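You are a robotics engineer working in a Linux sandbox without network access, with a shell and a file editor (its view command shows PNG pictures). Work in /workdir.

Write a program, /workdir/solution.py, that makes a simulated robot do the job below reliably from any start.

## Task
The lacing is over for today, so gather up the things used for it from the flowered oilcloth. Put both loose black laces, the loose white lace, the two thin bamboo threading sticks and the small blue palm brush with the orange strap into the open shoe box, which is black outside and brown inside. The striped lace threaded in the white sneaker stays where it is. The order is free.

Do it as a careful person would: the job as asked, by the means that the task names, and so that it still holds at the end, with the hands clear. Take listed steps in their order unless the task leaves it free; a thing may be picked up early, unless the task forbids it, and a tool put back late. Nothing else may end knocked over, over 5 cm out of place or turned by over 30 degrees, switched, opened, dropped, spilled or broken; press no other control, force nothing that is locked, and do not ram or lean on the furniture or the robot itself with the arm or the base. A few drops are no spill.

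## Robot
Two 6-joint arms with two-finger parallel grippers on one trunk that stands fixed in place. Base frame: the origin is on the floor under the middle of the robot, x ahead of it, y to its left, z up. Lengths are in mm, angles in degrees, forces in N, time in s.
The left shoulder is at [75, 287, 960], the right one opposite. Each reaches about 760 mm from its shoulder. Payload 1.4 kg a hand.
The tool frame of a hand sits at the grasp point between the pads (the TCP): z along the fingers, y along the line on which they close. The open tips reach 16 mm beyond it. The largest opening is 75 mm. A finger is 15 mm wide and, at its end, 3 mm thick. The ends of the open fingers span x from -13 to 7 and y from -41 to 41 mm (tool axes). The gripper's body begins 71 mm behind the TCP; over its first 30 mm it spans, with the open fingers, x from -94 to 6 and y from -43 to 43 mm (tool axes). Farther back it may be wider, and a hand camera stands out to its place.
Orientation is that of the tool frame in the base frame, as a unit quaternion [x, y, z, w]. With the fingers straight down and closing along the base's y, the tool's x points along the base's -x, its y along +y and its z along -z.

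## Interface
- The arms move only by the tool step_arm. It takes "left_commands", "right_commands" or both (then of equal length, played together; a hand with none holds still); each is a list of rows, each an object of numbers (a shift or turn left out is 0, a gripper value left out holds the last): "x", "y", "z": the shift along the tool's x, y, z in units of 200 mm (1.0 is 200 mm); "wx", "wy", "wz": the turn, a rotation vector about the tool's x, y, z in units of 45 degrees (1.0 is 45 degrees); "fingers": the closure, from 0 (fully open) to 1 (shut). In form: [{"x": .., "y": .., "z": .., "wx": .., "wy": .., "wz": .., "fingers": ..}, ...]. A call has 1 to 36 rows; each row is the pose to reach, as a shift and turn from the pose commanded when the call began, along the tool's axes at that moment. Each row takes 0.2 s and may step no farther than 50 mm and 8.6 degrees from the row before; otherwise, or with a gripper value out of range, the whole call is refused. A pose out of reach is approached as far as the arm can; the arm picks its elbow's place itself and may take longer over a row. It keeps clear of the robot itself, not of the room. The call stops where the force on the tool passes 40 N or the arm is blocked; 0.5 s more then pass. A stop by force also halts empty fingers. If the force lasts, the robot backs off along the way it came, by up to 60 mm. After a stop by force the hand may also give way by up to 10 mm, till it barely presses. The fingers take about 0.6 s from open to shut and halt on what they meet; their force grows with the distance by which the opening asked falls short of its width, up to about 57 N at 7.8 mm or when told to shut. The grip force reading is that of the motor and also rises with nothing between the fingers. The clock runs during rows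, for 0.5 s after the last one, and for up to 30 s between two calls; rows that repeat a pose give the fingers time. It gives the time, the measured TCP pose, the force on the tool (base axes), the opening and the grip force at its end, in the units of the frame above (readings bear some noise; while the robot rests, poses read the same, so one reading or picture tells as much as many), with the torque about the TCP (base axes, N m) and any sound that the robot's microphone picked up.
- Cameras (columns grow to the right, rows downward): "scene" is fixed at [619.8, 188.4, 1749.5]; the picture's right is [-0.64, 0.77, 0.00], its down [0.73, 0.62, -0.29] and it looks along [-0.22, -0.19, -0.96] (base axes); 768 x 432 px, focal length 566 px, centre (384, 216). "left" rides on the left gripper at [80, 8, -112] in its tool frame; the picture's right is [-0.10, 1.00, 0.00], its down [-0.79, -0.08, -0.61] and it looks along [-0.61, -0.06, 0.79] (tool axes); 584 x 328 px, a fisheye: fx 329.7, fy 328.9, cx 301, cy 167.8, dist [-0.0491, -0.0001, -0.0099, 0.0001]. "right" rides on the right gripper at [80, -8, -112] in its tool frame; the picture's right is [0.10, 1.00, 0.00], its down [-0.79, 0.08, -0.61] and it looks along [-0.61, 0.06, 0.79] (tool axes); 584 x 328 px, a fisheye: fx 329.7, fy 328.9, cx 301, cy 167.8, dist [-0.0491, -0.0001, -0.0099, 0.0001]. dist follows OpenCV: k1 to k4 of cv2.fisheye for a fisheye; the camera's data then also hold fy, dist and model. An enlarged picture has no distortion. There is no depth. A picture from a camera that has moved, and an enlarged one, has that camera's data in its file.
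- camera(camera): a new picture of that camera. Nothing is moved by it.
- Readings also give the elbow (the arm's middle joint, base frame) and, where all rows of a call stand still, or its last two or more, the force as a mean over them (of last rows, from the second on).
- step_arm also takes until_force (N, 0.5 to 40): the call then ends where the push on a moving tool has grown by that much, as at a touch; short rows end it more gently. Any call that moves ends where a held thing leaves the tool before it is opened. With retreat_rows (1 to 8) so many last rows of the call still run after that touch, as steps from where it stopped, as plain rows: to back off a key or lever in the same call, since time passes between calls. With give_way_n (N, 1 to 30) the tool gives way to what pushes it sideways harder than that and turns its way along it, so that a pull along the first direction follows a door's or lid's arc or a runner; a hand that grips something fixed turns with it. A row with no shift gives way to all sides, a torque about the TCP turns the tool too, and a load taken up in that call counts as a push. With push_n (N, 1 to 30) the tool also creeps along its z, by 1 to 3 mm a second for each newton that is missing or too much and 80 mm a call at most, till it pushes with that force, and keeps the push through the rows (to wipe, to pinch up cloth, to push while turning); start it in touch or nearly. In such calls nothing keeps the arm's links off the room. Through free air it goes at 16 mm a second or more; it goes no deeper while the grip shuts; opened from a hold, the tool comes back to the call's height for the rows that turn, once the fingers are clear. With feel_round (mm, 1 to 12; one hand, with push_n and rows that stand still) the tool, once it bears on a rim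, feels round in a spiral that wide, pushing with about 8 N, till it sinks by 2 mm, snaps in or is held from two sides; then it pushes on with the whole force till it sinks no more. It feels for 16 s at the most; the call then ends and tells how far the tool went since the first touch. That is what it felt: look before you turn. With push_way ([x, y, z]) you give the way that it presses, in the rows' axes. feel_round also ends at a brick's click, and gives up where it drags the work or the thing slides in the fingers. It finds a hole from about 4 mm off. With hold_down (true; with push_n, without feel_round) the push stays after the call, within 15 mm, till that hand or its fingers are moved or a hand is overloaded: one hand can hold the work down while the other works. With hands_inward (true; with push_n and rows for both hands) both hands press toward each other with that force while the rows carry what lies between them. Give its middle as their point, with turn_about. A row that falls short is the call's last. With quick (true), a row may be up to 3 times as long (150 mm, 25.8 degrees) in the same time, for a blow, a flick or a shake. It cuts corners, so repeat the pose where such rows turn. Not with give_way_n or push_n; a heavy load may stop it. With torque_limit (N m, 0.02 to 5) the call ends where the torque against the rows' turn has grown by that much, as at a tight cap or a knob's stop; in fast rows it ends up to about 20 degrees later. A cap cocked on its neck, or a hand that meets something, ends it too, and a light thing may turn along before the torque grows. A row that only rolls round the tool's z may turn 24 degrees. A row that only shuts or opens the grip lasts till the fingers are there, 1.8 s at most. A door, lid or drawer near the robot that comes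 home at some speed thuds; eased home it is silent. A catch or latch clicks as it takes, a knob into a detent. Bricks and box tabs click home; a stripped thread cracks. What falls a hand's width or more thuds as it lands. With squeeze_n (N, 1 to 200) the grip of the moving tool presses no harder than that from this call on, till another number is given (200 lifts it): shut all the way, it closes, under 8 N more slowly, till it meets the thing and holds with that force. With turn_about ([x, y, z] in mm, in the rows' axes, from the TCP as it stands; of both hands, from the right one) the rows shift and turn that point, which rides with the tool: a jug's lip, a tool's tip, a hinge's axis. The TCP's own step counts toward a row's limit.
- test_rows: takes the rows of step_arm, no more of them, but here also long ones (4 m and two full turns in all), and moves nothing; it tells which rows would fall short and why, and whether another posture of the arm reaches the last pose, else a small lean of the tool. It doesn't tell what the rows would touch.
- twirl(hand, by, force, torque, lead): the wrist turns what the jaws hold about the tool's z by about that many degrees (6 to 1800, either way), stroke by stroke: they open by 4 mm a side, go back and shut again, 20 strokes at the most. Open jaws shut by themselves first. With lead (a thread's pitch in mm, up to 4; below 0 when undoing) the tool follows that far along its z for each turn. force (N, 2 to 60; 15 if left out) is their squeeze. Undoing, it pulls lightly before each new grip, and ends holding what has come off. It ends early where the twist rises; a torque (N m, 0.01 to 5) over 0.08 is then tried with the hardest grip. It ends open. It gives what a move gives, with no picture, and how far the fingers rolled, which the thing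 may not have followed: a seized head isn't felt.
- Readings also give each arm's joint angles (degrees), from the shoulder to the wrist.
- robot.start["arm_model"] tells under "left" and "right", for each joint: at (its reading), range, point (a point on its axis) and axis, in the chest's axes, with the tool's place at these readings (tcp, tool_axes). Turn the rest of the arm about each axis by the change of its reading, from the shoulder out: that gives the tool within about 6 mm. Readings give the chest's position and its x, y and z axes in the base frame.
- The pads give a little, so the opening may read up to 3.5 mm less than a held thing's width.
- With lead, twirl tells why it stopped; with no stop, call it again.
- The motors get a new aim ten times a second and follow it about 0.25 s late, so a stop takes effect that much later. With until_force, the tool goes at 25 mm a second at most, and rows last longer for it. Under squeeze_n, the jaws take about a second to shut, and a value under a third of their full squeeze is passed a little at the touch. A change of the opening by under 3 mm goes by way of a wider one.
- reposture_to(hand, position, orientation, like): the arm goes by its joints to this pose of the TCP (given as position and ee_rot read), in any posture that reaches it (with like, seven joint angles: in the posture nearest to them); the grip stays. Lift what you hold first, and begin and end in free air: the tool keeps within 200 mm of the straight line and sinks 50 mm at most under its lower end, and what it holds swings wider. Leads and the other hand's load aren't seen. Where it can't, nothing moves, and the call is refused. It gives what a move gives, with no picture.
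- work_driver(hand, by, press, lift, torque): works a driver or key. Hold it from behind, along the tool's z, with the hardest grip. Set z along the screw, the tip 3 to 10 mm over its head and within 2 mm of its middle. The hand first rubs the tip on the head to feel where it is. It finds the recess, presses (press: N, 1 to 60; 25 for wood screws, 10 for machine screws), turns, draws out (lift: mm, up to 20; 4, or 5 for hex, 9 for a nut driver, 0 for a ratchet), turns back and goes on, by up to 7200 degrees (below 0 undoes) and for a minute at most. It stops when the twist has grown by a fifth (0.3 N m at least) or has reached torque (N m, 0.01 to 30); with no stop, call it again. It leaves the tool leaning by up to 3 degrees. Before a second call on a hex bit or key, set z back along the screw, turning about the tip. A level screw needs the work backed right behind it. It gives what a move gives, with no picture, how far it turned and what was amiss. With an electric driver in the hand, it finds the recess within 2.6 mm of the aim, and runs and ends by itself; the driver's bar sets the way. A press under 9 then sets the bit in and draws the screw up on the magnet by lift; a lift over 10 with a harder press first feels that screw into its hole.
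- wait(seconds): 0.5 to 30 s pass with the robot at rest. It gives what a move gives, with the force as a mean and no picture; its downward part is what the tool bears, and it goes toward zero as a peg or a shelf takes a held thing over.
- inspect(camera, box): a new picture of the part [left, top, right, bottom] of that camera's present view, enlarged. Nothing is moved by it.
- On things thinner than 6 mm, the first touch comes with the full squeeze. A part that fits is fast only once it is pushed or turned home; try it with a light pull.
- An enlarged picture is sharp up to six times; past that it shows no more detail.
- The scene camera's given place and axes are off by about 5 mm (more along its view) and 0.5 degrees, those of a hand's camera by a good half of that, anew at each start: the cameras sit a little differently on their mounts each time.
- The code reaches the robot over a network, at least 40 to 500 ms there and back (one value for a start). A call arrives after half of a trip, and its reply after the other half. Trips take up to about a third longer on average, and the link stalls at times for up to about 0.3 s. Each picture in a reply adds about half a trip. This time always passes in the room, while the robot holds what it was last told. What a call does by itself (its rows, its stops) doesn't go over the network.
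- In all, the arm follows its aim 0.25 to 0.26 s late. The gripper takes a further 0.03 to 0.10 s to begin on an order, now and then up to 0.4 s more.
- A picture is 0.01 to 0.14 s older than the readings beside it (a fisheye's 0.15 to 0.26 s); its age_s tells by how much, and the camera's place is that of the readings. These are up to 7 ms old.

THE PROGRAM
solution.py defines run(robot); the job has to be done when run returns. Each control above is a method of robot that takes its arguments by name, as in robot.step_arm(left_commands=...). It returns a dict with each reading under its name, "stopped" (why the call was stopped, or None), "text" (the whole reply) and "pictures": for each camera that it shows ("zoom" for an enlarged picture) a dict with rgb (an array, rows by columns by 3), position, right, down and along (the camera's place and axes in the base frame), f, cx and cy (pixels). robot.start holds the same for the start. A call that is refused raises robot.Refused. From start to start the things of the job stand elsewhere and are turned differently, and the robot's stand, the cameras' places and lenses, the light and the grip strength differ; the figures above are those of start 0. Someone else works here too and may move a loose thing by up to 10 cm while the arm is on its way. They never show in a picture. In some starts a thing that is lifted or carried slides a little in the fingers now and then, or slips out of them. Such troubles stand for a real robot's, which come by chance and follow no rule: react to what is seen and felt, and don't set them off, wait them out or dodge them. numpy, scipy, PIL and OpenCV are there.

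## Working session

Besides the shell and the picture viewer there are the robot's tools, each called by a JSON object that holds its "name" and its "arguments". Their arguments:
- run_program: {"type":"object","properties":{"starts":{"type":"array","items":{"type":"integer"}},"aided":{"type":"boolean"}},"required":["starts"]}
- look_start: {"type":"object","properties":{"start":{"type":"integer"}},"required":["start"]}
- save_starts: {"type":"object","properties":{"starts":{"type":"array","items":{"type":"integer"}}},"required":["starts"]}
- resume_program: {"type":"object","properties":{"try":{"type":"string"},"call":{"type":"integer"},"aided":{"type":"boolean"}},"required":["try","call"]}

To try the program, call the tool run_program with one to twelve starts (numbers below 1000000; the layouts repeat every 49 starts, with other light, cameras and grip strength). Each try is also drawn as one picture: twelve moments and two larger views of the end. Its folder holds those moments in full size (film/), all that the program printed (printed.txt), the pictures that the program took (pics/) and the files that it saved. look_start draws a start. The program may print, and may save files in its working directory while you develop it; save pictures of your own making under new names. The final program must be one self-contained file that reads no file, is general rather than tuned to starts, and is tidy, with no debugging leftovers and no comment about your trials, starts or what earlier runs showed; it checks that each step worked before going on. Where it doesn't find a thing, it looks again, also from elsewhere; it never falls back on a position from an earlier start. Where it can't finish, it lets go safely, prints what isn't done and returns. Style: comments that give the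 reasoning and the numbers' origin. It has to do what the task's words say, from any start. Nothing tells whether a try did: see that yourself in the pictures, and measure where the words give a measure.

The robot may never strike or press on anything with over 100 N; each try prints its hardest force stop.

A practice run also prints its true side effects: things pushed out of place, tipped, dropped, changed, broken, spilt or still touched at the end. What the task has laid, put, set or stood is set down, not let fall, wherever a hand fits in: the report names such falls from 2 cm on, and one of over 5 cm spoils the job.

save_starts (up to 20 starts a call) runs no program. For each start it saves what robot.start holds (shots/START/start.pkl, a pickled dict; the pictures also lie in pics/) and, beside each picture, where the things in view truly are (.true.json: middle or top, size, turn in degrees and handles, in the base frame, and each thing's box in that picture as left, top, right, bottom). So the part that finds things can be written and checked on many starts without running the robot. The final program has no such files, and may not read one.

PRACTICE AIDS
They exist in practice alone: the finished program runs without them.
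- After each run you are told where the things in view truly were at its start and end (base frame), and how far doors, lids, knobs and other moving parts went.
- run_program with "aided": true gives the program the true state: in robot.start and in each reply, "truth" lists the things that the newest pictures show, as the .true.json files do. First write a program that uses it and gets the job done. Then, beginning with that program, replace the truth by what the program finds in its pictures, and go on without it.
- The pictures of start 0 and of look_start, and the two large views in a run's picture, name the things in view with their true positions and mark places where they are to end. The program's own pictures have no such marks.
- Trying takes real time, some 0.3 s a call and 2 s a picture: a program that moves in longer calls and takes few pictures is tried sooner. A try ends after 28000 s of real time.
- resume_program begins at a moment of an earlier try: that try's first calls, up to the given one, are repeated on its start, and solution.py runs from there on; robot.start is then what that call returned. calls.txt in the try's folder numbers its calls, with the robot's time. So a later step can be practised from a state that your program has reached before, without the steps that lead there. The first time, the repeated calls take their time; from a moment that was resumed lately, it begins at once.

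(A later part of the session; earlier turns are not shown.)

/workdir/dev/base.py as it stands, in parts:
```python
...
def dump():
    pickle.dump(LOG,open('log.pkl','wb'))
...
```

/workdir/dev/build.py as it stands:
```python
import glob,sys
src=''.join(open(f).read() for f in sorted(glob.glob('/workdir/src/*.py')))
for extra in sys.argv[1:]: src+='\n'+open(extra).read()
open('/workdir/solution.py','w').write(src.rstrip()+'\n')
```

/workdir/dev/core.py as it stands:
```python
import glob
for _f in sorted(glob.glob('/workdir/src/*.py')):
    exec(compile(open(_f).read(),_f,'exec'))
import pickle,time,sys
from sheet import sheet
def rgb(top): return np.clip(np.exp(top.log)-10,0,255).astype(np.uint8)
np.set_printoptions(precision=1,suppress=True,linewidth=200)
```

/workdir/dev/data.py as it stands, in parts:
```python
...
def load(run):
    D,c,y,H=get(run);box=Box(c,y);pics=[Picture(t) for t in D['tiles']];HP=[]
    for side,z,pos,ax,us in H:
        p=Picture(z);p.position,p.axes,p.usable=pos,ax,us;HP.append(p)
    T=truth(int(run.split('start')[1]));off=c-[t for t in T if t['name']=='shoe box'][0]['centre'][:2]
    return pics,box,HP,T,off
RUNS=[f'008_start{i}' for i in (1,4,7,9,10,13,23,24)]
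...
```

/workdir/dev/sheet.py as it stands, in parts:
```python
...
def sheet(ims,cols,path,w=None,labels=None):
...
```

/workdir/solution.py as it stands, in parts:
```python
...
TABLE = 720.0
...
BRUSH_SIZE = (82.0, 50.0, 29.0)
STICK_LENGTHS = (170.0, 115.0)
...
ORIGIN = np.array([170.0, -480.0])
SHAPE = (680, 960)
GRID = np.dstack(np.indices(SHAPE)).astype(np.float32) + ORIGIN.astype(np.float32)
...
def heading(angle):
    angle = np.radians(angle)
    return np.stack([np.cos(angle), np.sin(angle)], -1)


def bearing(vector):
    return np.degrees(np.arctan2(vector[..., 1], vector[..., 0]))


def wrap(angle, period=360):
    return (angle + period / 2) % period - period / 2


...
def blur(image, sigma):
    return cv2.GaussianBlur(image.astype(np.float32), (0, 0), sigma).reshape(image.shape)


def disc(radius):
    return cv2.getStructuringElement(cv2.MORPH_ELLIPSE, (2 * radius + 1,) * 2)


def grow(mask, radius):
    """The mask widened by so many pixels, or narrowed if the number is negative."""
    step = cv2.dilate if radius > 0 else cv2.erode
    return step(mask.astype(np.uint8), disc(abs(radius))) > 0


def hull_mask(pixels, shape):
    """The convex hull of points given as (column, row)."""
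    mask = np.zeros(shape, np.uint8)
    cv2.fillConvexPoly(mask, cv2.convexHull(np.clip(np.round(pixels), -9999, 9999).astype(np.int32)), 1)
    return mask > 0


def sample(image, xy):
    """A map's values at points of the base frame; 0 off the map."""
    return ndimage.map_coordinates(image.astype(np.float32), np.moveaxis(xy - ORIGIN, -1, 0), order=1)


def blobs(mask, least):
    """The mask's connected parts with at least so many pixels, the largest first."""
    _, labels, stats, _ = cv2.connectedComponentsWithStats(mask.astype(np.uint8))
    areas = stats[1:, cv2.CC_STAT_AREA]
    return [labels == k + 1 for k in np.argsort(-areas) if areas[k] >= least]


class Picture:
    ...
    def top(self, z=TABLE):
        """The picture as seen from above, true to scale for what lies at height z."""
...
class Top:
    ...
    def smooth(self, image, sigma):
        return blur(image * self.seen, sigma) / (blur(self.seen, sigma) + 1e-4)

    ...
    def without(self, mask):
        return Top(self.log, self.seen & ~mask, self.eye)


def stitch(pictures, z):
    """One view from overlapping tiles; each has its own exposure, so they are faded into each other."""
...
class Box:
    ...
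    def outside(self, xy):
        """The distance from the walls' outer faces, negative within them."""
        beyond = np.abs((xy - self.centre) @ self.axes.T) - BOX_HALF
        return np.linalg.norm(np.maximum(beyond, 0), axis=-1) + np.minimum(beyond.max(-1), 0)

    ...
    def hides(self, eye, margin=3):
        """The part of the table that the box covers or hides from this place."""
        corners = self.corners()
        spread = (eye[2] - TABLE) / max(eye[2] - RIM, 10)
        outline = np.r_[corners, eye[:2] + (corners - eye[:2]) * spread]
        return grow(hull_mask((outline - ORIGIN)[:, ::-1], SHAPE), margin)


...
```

View /workdir/v/a.png

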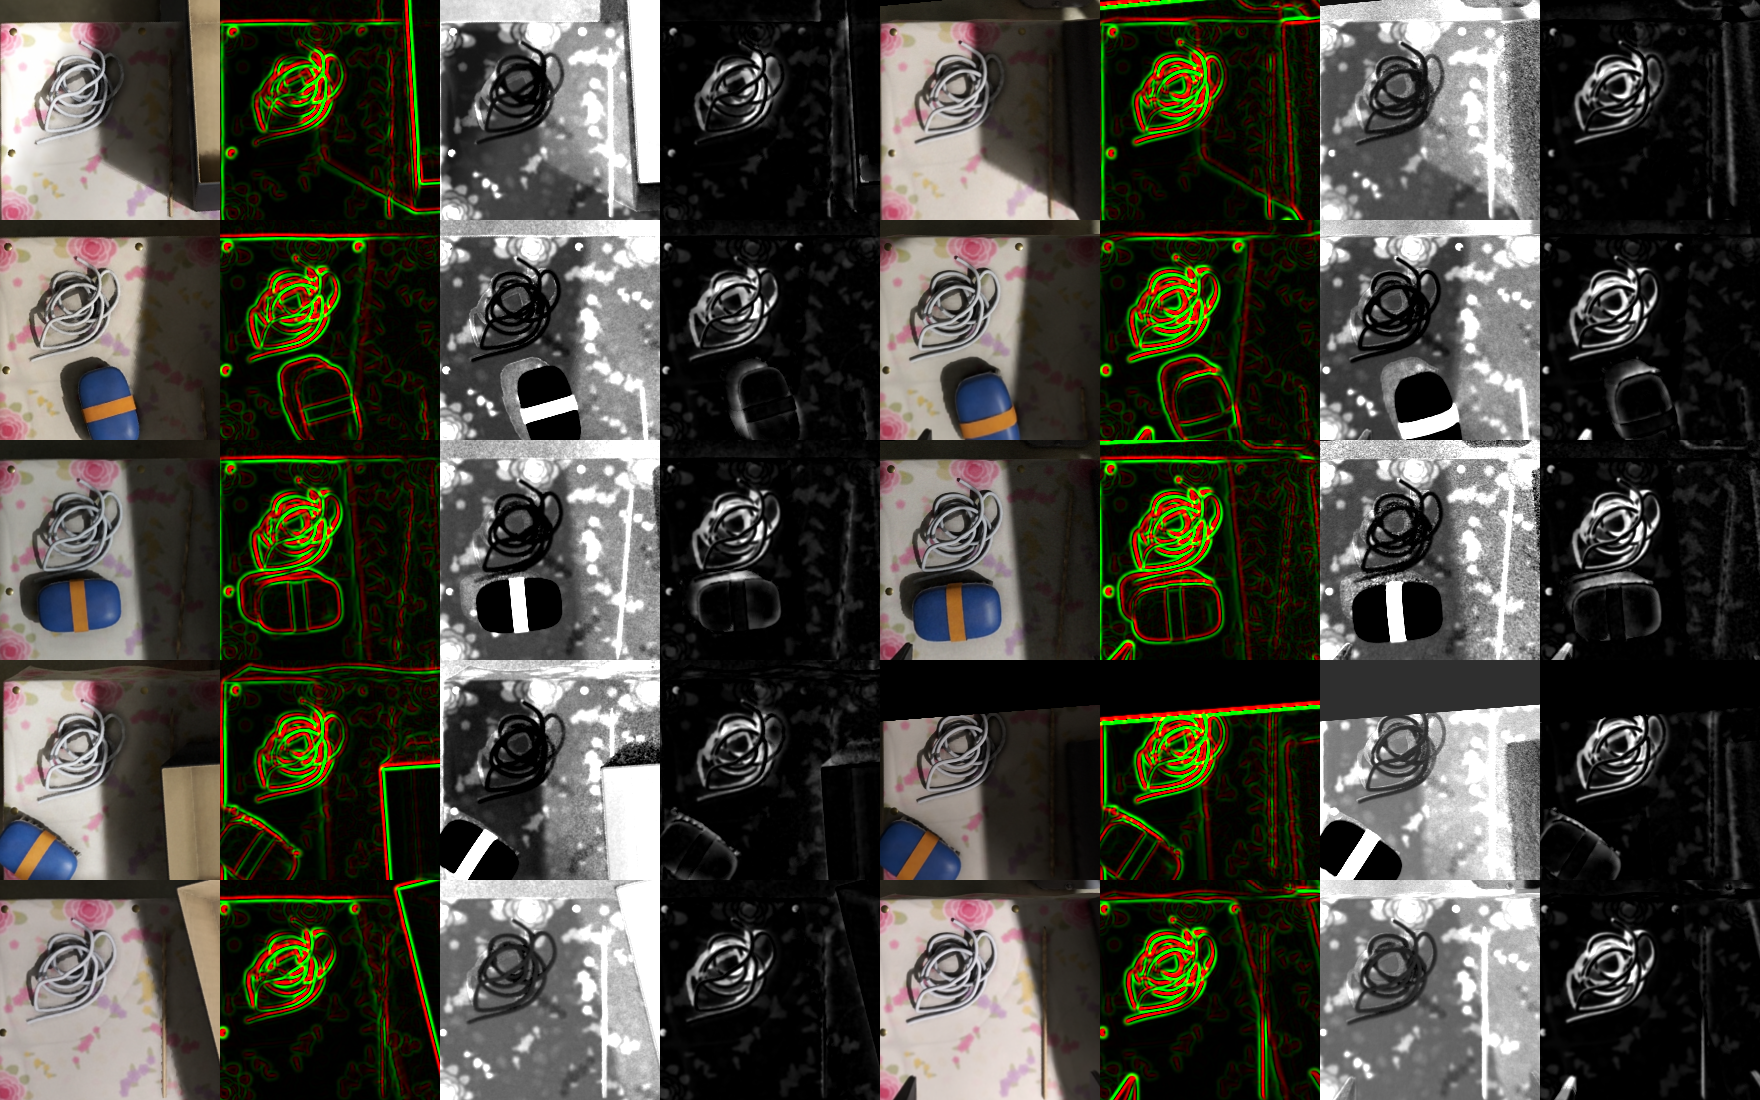

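```bash
cd /workdir
cat > src/d_things.py <<'E'

# ---------------------------------------------------------------- the things on the cloth

def usual(view, image, size):
    """The median of the surroundings: what the bare cloth looks like there, in light or shade."""
    known = view.seen.astype(np.uint8)
    if not known.any():
        return image
    nearest = ndimage.distance_transform_edt(known[::4, ::4] == 0, return_distances=False, return_indices=True)
    small = ndimage.median_filter(cv2.blur(image, (3, 3))[::4, ::4][tuple(nearest)], size // 8 * 2 + 1)
    return cv2.resize(small, SHAPE[::-1], interpolation=cv2.INTER_LINEAR)


def bright_lines(image, sigma):
    """How sharply the image peaks across a line, from the stronger of its two curvatures."""
    image = blur(image, sigma)
    xx, yy, xy = (cv2.Sobel(image, -1, *order) / 4 for order in ((2, 0), (0, 2), (1, 1)))
    return (np.hypot((xx - yy) / 2, xy) - (xx + yy) / 2) * sigma ** 2


def find_cloth(view, box):
    """The oilcloth: the rectangle round the chain of pink flowers that surrounds the box."""
    pattern = view.pattern()
    bright = view.light > np.percentile(view.light[view.seen], 90) - 0.7
    flowers = grow(grow((pattern[..., 0] > 0.025) & (pattern[..., 1] < 0.005) & bright & grow(view.seen, -4), -1), 1)
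    chain = blobs(grow(flowers, 40) | (box.outside(GRID) < 60), 1)[0]
    places = GRID[flowers & chain]
    return ((GRID >= places.min(0) - 4) & (GRID <= places.max(0) + 4)).all(2)


def blue_parts(view):
    """Deep blue (red is under half of blue), and strong orange (red is over twice blue)."""
    warm = blur(view.pink + view.yellow, 1)
    return (warm < -0.55) & view.seen, (warm > 0.75) & (blur(view.pink, 1) > 0.2) & view.seen


def find_brush(view):
    """The brush's middle and heading, from a view at its back's height; None if it isn't there."""
    blue, orange = blue_parts(view)
    for blob in blobs(grow(grow(blue, 10), -10), 900):
        body = (blue | orange) & grow(blob, 3)
        outline = hull_mask(np.argwhere(grow(grow(body, -1), 1))[:, ::-1], SHAPE)
        points = GRID[outline]
        spread, axes = np.linalg.eigh(np.cov(points.T))
        # An oval's length is 3.8 times its points' deviation along it.
        if (orange & outline).sum() > 60 and abs(3.8 * np.sqrt(spread[1]) - BRUSH_SIZE[0]) < 22:
            return Brush(points.mean(0), bearing(axes[:, 1]), 3.8 * np.sqrt(spread[0]), outline)
    return None


def white_cords(view):
    """White lace: bright, sharp lines that are bluer than the cream cloth, and not pink like its lilacs."""
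    pink, warm = blur(view.pink, 1), blur(view.pink + view.yellow, 1)
    cool = (usual(view, warm, 72) - warm > 0.035) & (pink - usual(view, pink, 72) < 0.01)
    # The strands stand off the cloth and throw shadows; the print has no such sharp relief.
    relief = cv2.dilate(bright_lines(view.light, 1.5), disc(2)) > 0.05
    pale = view.light > usual(view, view.light, 72) - 0.6
    return cool & relief & pale & grow(view.seen, -4) & ~grow(blue_parts(view)[0], 6)


def black_cords(view):
    """Black lace: lines and bundles under 19 mm wide that have less than 0.4 of the light beside them."""
    light = np.where(view.seen, blur(view.light, 0.7), 0).astype(np.float32)
    dark = cv2.morphologyEx(light, cv2.MORPH_BLACKHAT, disc(9)) > 0.9
    # Shade on the cloth is warmer than the cloth, and the lace is not.
    warm = blur(view.pink + view.yellow, 1)
    return dark & view.seen & (warm < usual(view, warm, 72) + 0.09) & ~grow(blue_parts(view)[0], 6)


def bunches(cords, least):
    """Cord pixels in groups that hang together, each of at least so many pixels, the largest first."""
    groups = [cords & blob for blob in blobs(grow(cords, 3), least)]
    return sorted((group for group in groups if group.sum() >= least), key=np.sum, reverse=True)


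class Brush:
    def __init__(self, middle, yaw, width, mask):
        self.middle, self.yaw, self.width, self.mask = middle, yaw, width, mask


class Stick:
    def __init__(self, ends, score):
        self.ends, self.score = ends, score
        self.middle, self.yaw = ends.mean(0), bearing(ends[1] - ends[0])
        self.length = np.linalg.norm(ends[1] - ends[0])


def yellow_ridge(strips):
    """For rows of yellowness across a line: 1 where it is 0.12 yellower than 5 mm to both sides."""
    beside = np.maximum(np.roll(strips, 5, -1), np.roll(strips, -5, -1))
    return np.clip((strips - beside) / 0.12, -0.3, 1)


def trace_stick(yellow, seen, middle, yaw):
    """Fit a line to the ridge near this guess and follow it to both ends."""
    along, across = np.arange(-180.0, 181), np.arange(-9.0, 10)
    for _ in range(3):
        way, side = heading(yaw), heading(yaw + 90)
        places = middle + along[:, None, None] * way + across[:, None] * side
        strips = ndimage.uniform_filter1d(sample(yellow, places), 5, axis=0)
        ridge = yellow_ridge(strips)[:, 6:13] * (sample(seen, places[:, 9]) > 0.99)[:, None]
        strength = ridge[:, 2:5].max(1)
        # The stick is the stretch with the greatest sum of what the ridge has above 0.4.
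        total = np.r_[0, np.cumsum(strength - 0.4)]
        last = np.argmax(total - np.minimum.accumulate(total))
        first = np.argmin(total[:last + 1])
        if last - first < 40:
            return None
        weights = np.maximum(strips[first:last, 6:13] - strips[first:last, 6:13].mean(1, keepdims=True), 0) + 1e-6
        offsets = weights @ across[6:13] / weights.sum(1)
        slope, shift = np.polyfit(along[first:last], offsets, 1, w=np.maximum(strength[first:last], 0.01))
        ends = np.array([middle + s * way + (shift + slope * s) * side for s in along[[first, last - 1]]])
        middle, yaw = ends.mean(0), bearing(ends[1] - ends[0])
    return Stick(ends, strength[first:last].mean())


def find_sticks(view):
    """Straight yellow lines of 60 mm and more; the print's yellow leaves are shorter than 35 mm."""
    if view.seen.sum() < 500:
        return []
    yellow = view.smooth(view.yellow, 1)
    yellow = np.where(view.seen, yellow, view.smooth(view.yellow, 4)).astype(np.float32)
    places = GRID[view.seen]
    centre = (places.min(0) + places.max(0)) / 2
    half = int(np.linalg.norm(np.ptp(places, axis=0)) / 2) + 1
    both, guesses = np.dstack([yellow, view.seen.astype(np.float32)]), []
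    for yaw in range(0, 180, 3):
        way, side = heading(yaw), heading(yaw + 90)
        corner = centre - half * (way + side)
        turned = cv2.warpAffine(both, np.c_[side, 2 * way, corner - ORIGIN][::-1], (2 * half, half),
                                flags=cv2.INTER_LINEAR | cv2.WARP_INVERSE_MAP)
        ridge = yellow_ridge(cv2.blur(turned[..., 0], (1, 3))) * (turned[..., 1] > 0.99)
        score = cv2.blur(ridge, (1, 35))
        peaks = (score > 0.5) & (score == cv2.dilate(score, np.ones((31, 11))))
        guesses += [(score[i, j], corner + 2 * i * way + j * side, yaw) for i, j in np.argwhere(peaks)]
    sticks = []
    for _, middle, yaw in sorted(guesses, key=lambda guess: -guess[0]):
        if any(distance_to_line(middle, stick.ends) < 8 for stick in sticks):
            continue
        stick = trace_stick(yellow, view.seen, middle, yaw)
        if stick and 60 < stick.length < STICK_LENGTHS[0] + 25 and stick.score > 0.7:
            sticks.append(stick)
    return sticks


def distance_to_line(points, ends):
    way = ends[1] - ends[0]
    share = np.clip((points - ends[0]) @ way / (way @ way), 0, 1)
    return np.linalg.norm(points - ends[0] - share[..., None] * way, axis=-1)

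E
cd dev; cat > t5.py <<'E'
from data import *
ims=[]
def show(top,topb,box,cloth,T,off,name):
    v=top.without(box.hides(top.eye)|~grow(cloth,10));t=time.time()
    W=white_cords(v);K=black_cords(v);S=find_sticks(v);B=find_brush(topb.without(box.hides(top.eye)))
    im=rgb(top).copy();im[~v.seen]//=2;im[W]=(0,255,255);im[K]=(255,0,0);im[grow(cloth,1)&~cloth]=(0,255,0)
    s=f'{name} W{[int(b.sum()) for b in bunches(W,100)]} K{[int(b.sum()) for b in bunches(K,100)]}'
    for k in S:
        cv2.line(im,*[tuple((e-ORIGIN)[::-1].astype(int).tolist()) for e in k.ends],(0,0,255),1)
        tt=min([t for t in T if 'stick' in t['name']],key=lambda t:np.linalg.norm(k.middle-off-t['centre'][:2]))
        d=k.middle-off-tt['centre'][:2];s+=f" S(len {k.length:.0f}/{tt['size'][0]:.0f} sc {k.score:.2f} d {d@heading(tt['yaw']):.0f},{d@heading(tt['yaw']+90):.1f} yaw {wrap(k.yaw-tt['yaw'],180):.1f})"
    if B:
        tt=[t for t in T if 'brush' in t['name']][0];s+=f" B({B.middle-off-tt['centre'][:2]} {wrap(B.yaw-tt['yaw'],180):.0f} w{B.width:.0f})";im[grow(B.mask,1)&~B.mask]=(255,255,0)
    print(s,round(time.time()-t,1));return im[30:660,50:910]
for run in RUNS:
    pics,box,HP,T,off=load(run);top=stitch(pics,TABLE);cloth=find_cloth(top.without(box.hides(top.eye)),box)
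    ims.append(show(top,stitch(pics,TABLE+19),box,cloth,T,off,run))
    if len(sys.argv)>1:
        for p in HP[:4]: show(p.top(),p.top(TABLE+19),box,cloth,T,off,'   hand')
sheet(ims,3,'/workdir/v/a.png',w=600)
E
python3 t5.py h
```

```text
008_start1 W[2409, 1728, 923, 691, 645, 520, 392, 361, 339, 320, 316, 258, 250, 198, 142, 142, 136, 121, 109] K[5167, 1516, 590, 544, 352, 325, 120] S(len 168/170 sc 0.96 d -2,-1.8 yaw 0.2) B([0.2 2.9] 1 w50) 0.8
   hand W[1227, 476, 352, 110] K[5487] S(len 120/115 sc 0.93 d -5,-1.7 yaw 0.7) S(len 67/115 sc 0.80 d -12,85.7 yaw 89.6) 0.4
   hand W[986, 458, 350, 208, 148, 142, 115] K[3486, 384] 0.5
   hand W[2871, 802, 237, 200, 159, 130] K[844] S(len 149/170 sc 0.98 d 2,-2.0 yaw 0.3) 0.4
   hand W[379, 379, 298, 165, 139] K[374] S(len 89/170 sc 0.99 d -41,-2.2 yaw -0.2) B([1.1 2.9] 1 w48) 0.5
008_start4 W[2503, 887, 768, 675, 668, 664, 597, 522, 518, 508, 507, 396, 358, 356, 218, 201, 193, 144, 130, 130, 123, 123] K[5096, 792, 507, 366, 339, 174, 144, 111] S(len 114/115 sc 0.99 d -1,0.8 yaw -0.0) S(len 77/170 sc 0.94 d 38,-3.0 yaw -1.0) S(len 72/170 sc 0.77 d 312,252.4 yaw -40.4) B([-1.1 -2.4] 0 w50) 0.8
   hand W[858, 747, 407, 173, 136, 117] K[4108] S(len 116/115 sc 0.98 d -1,0.7 yaw -0.3) S(len 68/115 sc 0.92 d 21,-109.5 yaw 86.6) 0.4
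   hand W[428, 257, 251, 196, 184, 167, 117] K[1389, 231] 0.4
   hand W[2887, 487, 162] K[881] S(len 116/170 sc 0.96 d 24,-2.6 yaw -0.9) B([-0.8 -2.7] 0 w51) 0.4
   hand W[797, 327, 128, 108, 107] K[509, 348, 212] S(len 70/170 sc 0.97 d 48,-2.8 yaw -1.5) 0.4
008_start7 W[2456, 1639, 1004, 890, 713, 563, 556, 539, 513, 505, 466, 344, 301, 223, 200, 192, 186, 180, 165, 142, 138, 138, 137, 130, 115, 102] K[5116, 1191, 949, 582, 378, 247, 130, 121] S(len 116/115 sc 0.99 d 3,-0.0 yaw -0.3) S(len 170/170 sc 0.92 d -1,-0.8 yaw -0.2) B([-0.6 -1.4] -0 w51) 0.8
   hand W[1327, 988, 724, 297, 123] K[3635, 237] S(len 118/115 sc 0.98 d 3,0.2 yaw -0.1) S(len 62/115 sc 0.83 d 103,-90.3 yaw -59.3) 0.4
   hand W[996, 202, 113, 104] K[2287, 150] 0.4
   hand W[2591, 499, 304, 248, 234, 134, 121, 117] K[1276] S(len 170/170 sc 0.87 d -1,-0.6 yaw -0.2) B([-0.3 -1.3] -1 w52) 0.3
   hand W[505, 306, 263, 228] K[564, 117] S(len 172/170 sc 0.91 d -1,-0.5 yaw -0.1) B([-0.5 -1.5] -0 w52) 0.4
008_start9 W[3211, 1119, 936, 883, 694, 603, 572, 443, 391, 390, 380, 329, 307, 296, 250, 223, 193, 146, 124, 115] K[5702, 1350, 715, 558, 469, 329, 299, 158] S(len 160/170 sc 0.86 d -3,1.4 yaw 0.5) S(len 110/115 sc 0.92 d -2,0.1 yaw -0.4) B([0.1 1.9] -1 w50) 0.8
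   hand W[774, 714, 600, 295] K[5764] S(len 98/115 sc 0.96 d -8,0.5 yaw -0.3) 0.4
   hand W[360, 247, 247, 186] K[2180, 187] 0.4
   hand W[3239, 497, 297, 246] K[1146, 113] S(len 158/170 sc 0.82 d -4,1.7 yaw 0.4) B([-0.   1.5] 1 w49) 0.3
   hand W[769, 245, 177, 165, 156, 116] K[651, 151] B([9.5 1.5] -5 w31) 0.3
008_start10 W[3109, 1084, 977, 966, 717, 660, 622, 497, 483, 459, 445, 360, 255, 252, 238, 216, 206, 182, 148, 143, 118] K[6071, 1363, 1172, 559, 328, 206, 167, 127] S(len 169/170 sc 0.94 d -2,0.5 yaw 0.3) S(len 110/115 sc 0.97 d -4,-0.2 yaw -0.4) B([0.1 0.7] 1 w50) 0.8
   hand W[1183, 1095, 456] K[4579, 248] S(len 112/115 sc 0.89 d -4,-1.1 yaw -0.7) S(len 61/115 sc 0.73 d -95,106.3 yaw -71.2) 0.4
   hand W[166, 161, 140] K[2719] 0.4
   hand W[2997, 754, 294, 105] K[1303] S(len 172/170 sc 0.95 d -1,0.7 yaw 0.2) B([0.2 1.5] -1 w50) 0.3
   hand W[431, 230, 121, 120] K[768, 160] B([14.8  1. ] -1 w19) 0.4
008_start13 W[2700, 1701, 1545, 922, 909, 860, 802, 519, 497, 495, 449, 441, 367, 281, 252, 245, 242, 241, 212, 187, 135, 119] K[6300, 1491, 609, 575, 538, 383, 334, 189] B([-0.9  4.7] 1 w51) 0.9
   hand W[780, 445] K[5295, 179, 113] S(len 110/115 sc 0.98 d -5,-1.0 yaw -0.1) 0.4
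   hand W[652, 328, 265, 252, 205, 109] K[1442, 333] 0.4
   hand W[2447, 505, 178, 103] K[1099, 336] S(len 169/170 sc 0.97 d -1,-3.2 yaw 0.2) B([-0.6  4.4] 1 w50) 0.4
   hand W[927, 546, 316, 196, 170, 149, 123, 123] K[606, 566, 364, 281, 187] 0.5
008_start23 W[3616, 1380, 939, 616, 533, 451, 295, 277, 245, 229, 202, 183, 170, 139] K[7760, 845, 662] S(len 113/115 sc 0.81 d -3,1.0 yaw 0.7) B([ 3.4 -2.8] 5 w49) 0.7
   hand W[1556, 159, 119] K[4360] 0.3
   hand W[219, 149] K[300, 274] 0.3
   hand W[279, 256, 221, 163, 135] K[270] S(len 110/170 sc 0.94 d 29,-1.2 yaw 1.1) B([ 2.9 -0.8] 0 w50) 0.3
   hand W[308, 265, 123] K[771] 0.3
008_start24 W[2704, 1358, 1173, 768, 632, 462, 455, 441, 420, 340, 335, 313, 312, 260, 256, 255, 239, 228, 202, 183, 156, 146, 145, 134, 113, 107, 104, 102] K[6784, 1179, 648, 539, 323, 137, 121] S(len 165/170 sc 0.98 d -3,4.0 yaw -0.0) S(len 114/115 sc 0.93 d 1,-0.2 yaw 0.0) B([ 2.3 -5. ] 1 w54) 0.9
   hand W[866, 258, 124, 102] K[4974, 288] S(len 114/115 sc 0.78 d 1,0.2 yaw -0.1) 0.4
   hand W[1055, 124, 114] K[4671, 163] S(len 96/115 sc 0.93 d -8,0.1 yaw 0.1) S(len 66/115 sc 0.78 d -11,20.2 yaw -42.1) 0.5
   hand W[2543, 572, 296, 262, 188, 174, 110, 107] K[1227] S(len 172/170 sc 0.97 d -2,3.8 yaw -0.1) 0.3
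   hand W[755, 291, 248, 173, 154, 142, 126, 102] K[492, 157] S(len 123/170 sc 0.99 d -25,3.9 yaw -0.3) 0.5
```

View /workdir/v/a.png

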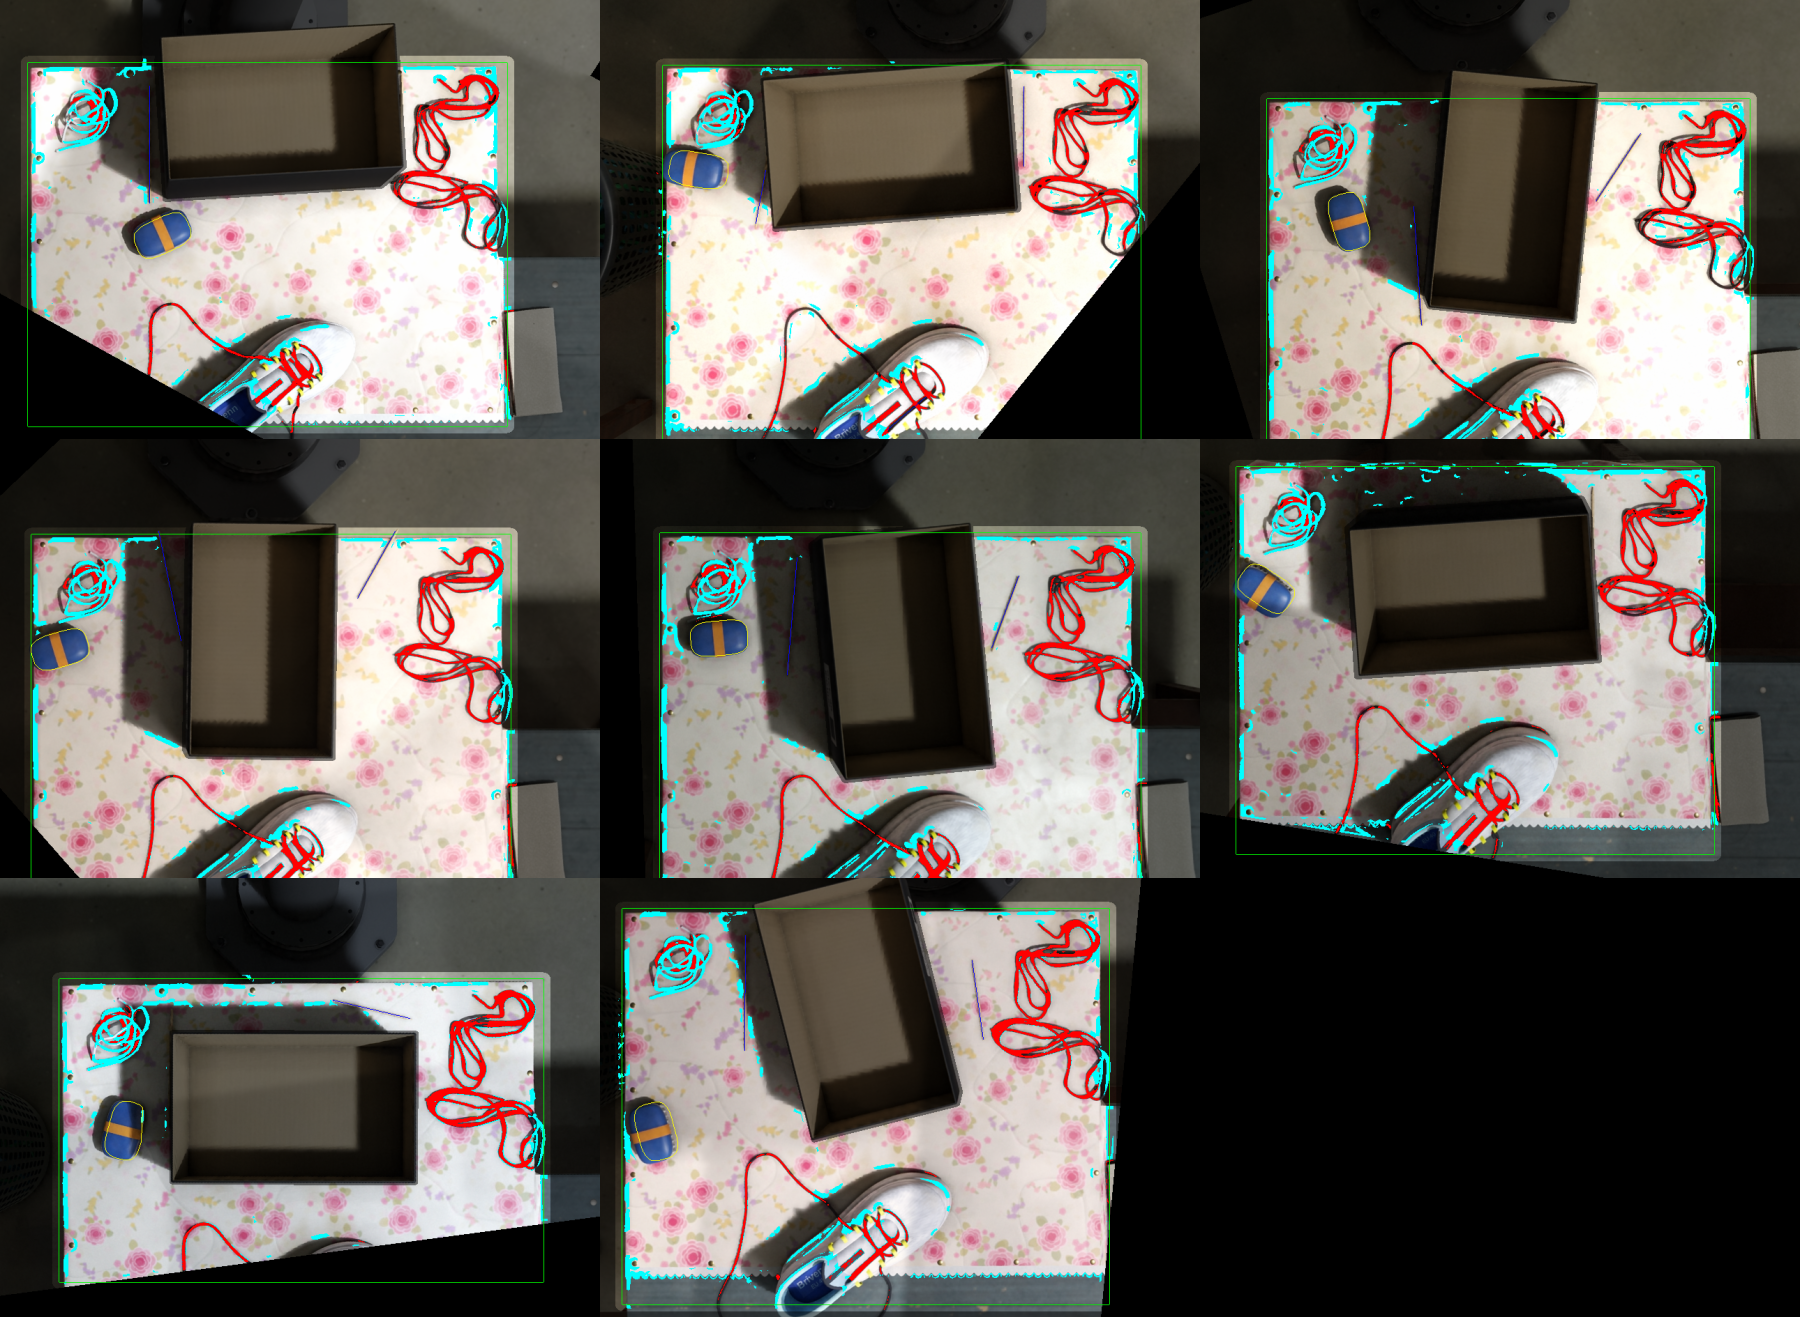

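```bash
cd /workdir && wc -l src/*.py dev/*.py && cat src/a_head.py src/b_pictures.py
```

```text
   65 src/a_head.py
  152 src/b_pictures.py
   63 src/c_box.py
  150 src/d_things.py
  145 src/e_hand.py
   60 dev/base.py
    4 dev/build.py
    7 dev/core.py
   34 dev/data.py
   30 dev/geo.py
   30 dev/layout.py
   69 dev/loc0.py
   11 dev/mosaic.py
   11 dev/sheet.py
   14 dev/t1.py
    7 dev/t2.py
   11 dev/t3.py
   14 dev/t4.py
   20 dev/t5.py
   28 dev/x_collect.py
   28 dev/x_log.py
  953 total
"""Gather the laces, the threading sticks and the palm brush into the shoe box.

The scene camera gives a map of the oilcloth, and all places are reckoned in that map. The
arms' readings are off by millimetres and degrees, so before each grasp the hand's camera is
located against the cloth's flowers, and the thing is found anew in that same picture.
Lengths are in mm and angles in degrees.
"""
import cv2
import numpy as np
from scipy import ndimage
from scipy.optimize import least_squares, minimize
from scipy.spatial.transform import Rotation

# The sizes of the furniture and of the things, as measured on them.
TABLE = 720.0
RIM = TABLE + 116
BOX_HALF = np.array([155.5, 95.5])
WALL = 3.0
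BRUSH_SIZE = (82.0, 50.0, 29.0)
STICK_LENGTHS = (170.0, 115.0)
CORD = 4.0  # the thickness of a stick, and nearly that of a lace

# The map has a pixel a millimetre, rows along x and columns along y, and covers the arms' reach.
ORIGIN = np.array([170.0, -480.0])
SHAPE = (680, 960)
GRID = np.dstack(np.indices(SHAPE)).astype(np.float32) + ORIGIN.astype(np.float32)

OPENING = 75.0
TIP = np.array([1.0, 0.0, 16.0])  # the middle of the fingers' ends in the tool frame
UP = np.array([0.0, 0.0, 1.0])
DOWN = np.diag([-1.0, 1.0, -1.0])  # the tool's axes with the fingers straight down


class Setback(Exception):
    """A step did not work; the job goes on with a new look."""


def heading(angle):
    angle = np.radians(angle)
    return np.stack([np.cos(angle), np.sin(angle)], -1)


def bearing(vector):
    return np.degrees(np.arctan2(vector[..., 1], vector[..., 0]))


def wrap(angle, period=360):
    return (angle + period / 2) % period - period / 2


def at_height(xy, z):
    xy = np.asarray(xy, float)
    return np.concatenate([xy, np.broadcast_to(np.asarray(z, float)[..., None], xy.shape[:-1] + (1,))], -1)


def combinations(*values):
    """All combinations of the values, as one flat array for each."""
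    return [grid.ravel() for grid in np.meshgrid(*values, indexing="ij")]


def tool_axes(yaw, pitch, lean=0.0):
    """Fingers down, then pitched forward about the closing line, leant so that this line slopes, and yawed."""
    angles = np.stack(np.broadcast_arrays(yaw, lean, -np.asarray(pitch)), -1)
    return Rotation.from_euler("ZXY", angles, degrees=True).as_matrix() @ DOWN


# ---------------------------------------------------------------- pictures

def blur(image, sigma):
    return cv2.GaussianBlur(image.astype(np.float32), (0, 0), sigma).reshape(image.shape)


def disc(radius):
    return cv2.getStructuringElement(cv2.MORPH_ELLIPSE, (2 * radius + 1,) * 2)


def grow(mask, radius):
    """The mask widened by so many pixels, or narrowed if the number is negative."""
    step = cv2.dilate if radius > 0 else cv2.erode
    return step(mask.astype(np.uint8), disc(abs(radius))) > 0


def hull_mask(pixels, shape):
    """The convex hull of points given as (column, row)."""
    mask = np.zeros(shape, np.uint8)
    cv2.fillConvexPoly(mask, cv2.convexHull(np.clip(np.round(pixels), -9999, 9999).astype(np.int32)), 1)
    return mask > 0


def sample(image, xy):
    """A map's values at points of the base frame; 0 off the map."""
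    return ndimage.map_coordinates(image.astype(np.float32), np.moveaxis(xy - ORIGIN, -1, 0), order=1)


def blobs(mask, least):
    """The mask's connected parts with at least so many pixels, the largest first."""
    _, labels, stats, _ = cv2.connectedComponentsWithStats(mask.astype(np.uint8))
    areas = stats[1:, cv2.CC_STAT_AREA]
    return [labels == k + 1 for k in np.argsort(-areas) if areas[k] >= least]


class Picture:
    """An enlarged picture, which is free of distortion, with its camera's place."""

    def __init__(self, data):
        # In logarithms, shade and exposure shift all channels alike; the 10 tames the grain in the dark.
        self.log = np.log(data["rgb"].astype(np.float32) + 10)
        self.usable = np.ones(self.log.shape[:2], bool)
        self.position = np.array(data["position"], float)
        self.axes = Rotation.from_matrix(np.c_[data["right"], data["down"], data["along"]]).as_matrix()
        self.lens = np.array([[data["f"], 0, data["cx"] - 0.5], [0, data["f"], data["cy"] - 0.5], [0, 0, 1]])

    def project(self, points):
        rays = (points - self.position) @ self.axes @ self.lens.T
        return rays[..., :2] / np.maximum(rays[..., 2:], 1.0)

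    def top(self, z=TABLE):
        """The picture as seen from above, true to scale for what lies at height z."""
        plane = self.axes.T @ np.c_[[0, 1, 0], [1, 0, 0], at_height(ORIGIN, z) - self.position]
        flags = cv2.INTER_LINEAR | cv2.WARP_INVERSE_MAP
        pixels_a_mm = self.lens[0, 0] / max(self.position[2] - z, 50)
        log = blur(self.log, max(0.4 * pixels_a_mm, 0.5))
        log, usable = (cv2.warpPerspective(image, self.lens @ plane, SHAPE[::-1], flags=flags)
                       for image in (log, self.usable.astype(np.float32)))
        # Beyond 60 degrees from the vertical a picture is too much foreshortened.
        offset = GRID - self.position[:2].astype(np.float32)
        steep = cv2.magnitude(offset[..., 0], offset[..., 1]) < 1.75 * (self.position[2] - z)
        ahead = offset @ self.axes[:2, 2] + (z - self.position[2]) * self.axes[2, 2] > 0
        return Top(log, (usable > 0.99) & steep & ahead, self.position.copy())


class Top:
    """A view from above: log colours, where they are known, and the place they were seen from."""

    def __init__(self, log, seen, eye):
        self.log, self.seen, self.eye = log, seen, eye
        self.light = log.mean(2)
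        self.pink = log[..., 0] - log[..., 1]
        self.yellow = log[..., 1] - log[..., 2]

    def smooth(self, image, sigma):
        return blur(image * self.seen, sigma) / (blur(self.seen, sigma) + 1e-4)

    def pattern(self):
        """The cloth's print: colour detail of 1 to 6 mm, which shade and colour cast leave alone."""
        return np.dstack([(self.smooth(c, 1) - self.smooth(c, 6)) * self.seen for c in (self.pink, self.yellow)])

    def without(self, mask):
        return Top(self.log, self.seen & ~mask, self.eye)


def stitch(pictures, z):
    """One view from overlapping tiles; each has its own exposure, so they are faded into each other."""
    total, weights = 0, 1e-6
    for picture in pictures:
        top = picture.top(z)
        weight = np.minimum(cv2.distanceTransform(top.seen.astype(np.uint8), cv2.DIST_L2, 3), 25) ** 2
        total, weights = total + top.log * weight[..., None], weights + weight
    return Top(total / weights[..., None], weights > 0.5, pictures[0].position)


def match_patches(view, pattern, reach):
    """Pairs of places: where 36 mm patches of the view seem to lie, and where the map has them."""
    own, half, found = view.pattern(), 18, []
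    whole = cv2.blur(view.seen.astype(np.float32), (2 * half + 1,) * 2) > 0.9
    edge = half + reach
    step = int(np.clip(np.sqrt(whole.sum() / 200), 8, 24))
    for i, j in np.argwhere(whole[edge:-edge:step, edge:-edge:step]) * step + edge:
        patch = own[i - half:i + half + 1, j - half:j + half + 1]
        if patch.std() < 0.006:  # bare cloth
            continue
        fit = cv2.matchTemplate(pattern[i - edge:i + edge + 1, j - edge:j + edge + 1], patch, cv2.TM_CCOEFF_NORMED)
        a, b = np.unravel_index(fit.argmax(), fit.shape)
        if fit[a, b] > 0.55 and 0 < min(a, b) and max(a, b) < 2 * reach:
            peak = [0.5 * (low - high) / (low + high - 2 * mid - 1e-9)
                    for low, mid, high in (fit[a - 1:a + 2, b], fit[a, b - 1:b + 2])]
            found.append([(i, j), (i + a - reach + peak[0], j + b - reach + peak[1])])
    return np.reshape(found, (-1, 2, 2)) + ORIGIN


def locate(picture, tcp, error, pattern, box):
    """Fit the hand's pose error (a shift, and a turn about the TCP) so that its picture falls on the map.

    Returns the error, or None if too few patches agree; the picture's camera is corrected by it, or
    by the error known before.
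    """
    position, axes, known = picture.position, picture.axes, error

    def correct(error):
        turn = Rotation.from_rotvec(error[3:], degrees=True).as_matrix()
        picture.position, picture.axes = tcp + error[:3] + turn @ (position - tcp), turn @ axes

    def misses(error):
        correct(error)
        ways = rays @ picture.axes.T
        return (picture.position + ways * (TABLE - picture.position[2]) / ways[:, 2:])[:, :2] - pairs[:, 1]

    def cost(error):
        # The weak pull to the known error settles what a small patch of cloth leaves open.
        return np.r_[misses(error).ravel(), (error - known) / [10, 10, 10, 3, 3, 3]]

    # 6 degrees at 200 mm plus both cameras' errors make up to 36 mm; each round narrows the search.
    for reach, scales in ((36, (8, 3, 1)), (10, (2, 0.7)), (4, (0.7,))):
        correct(error)
        pairs = match_patches(picture.top().without(box.hides(picture.position)), pattern, reach)
        if len(pairs) < 8:
            break
        rays = (at_height(pairs[:, 0], TABLE) - picture.position) @ picture.axes
        for scale in scales:
            error = least_squares(cost, error, loss="cauchy", f_scale=scale).x
    else:
        agree = np.linalg.norm(misses(error), axis=1) < 1.2
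        if agree.sum() >= 20 and agree.mean() > 0.5:
            return error
    correct(known)
    return None
```

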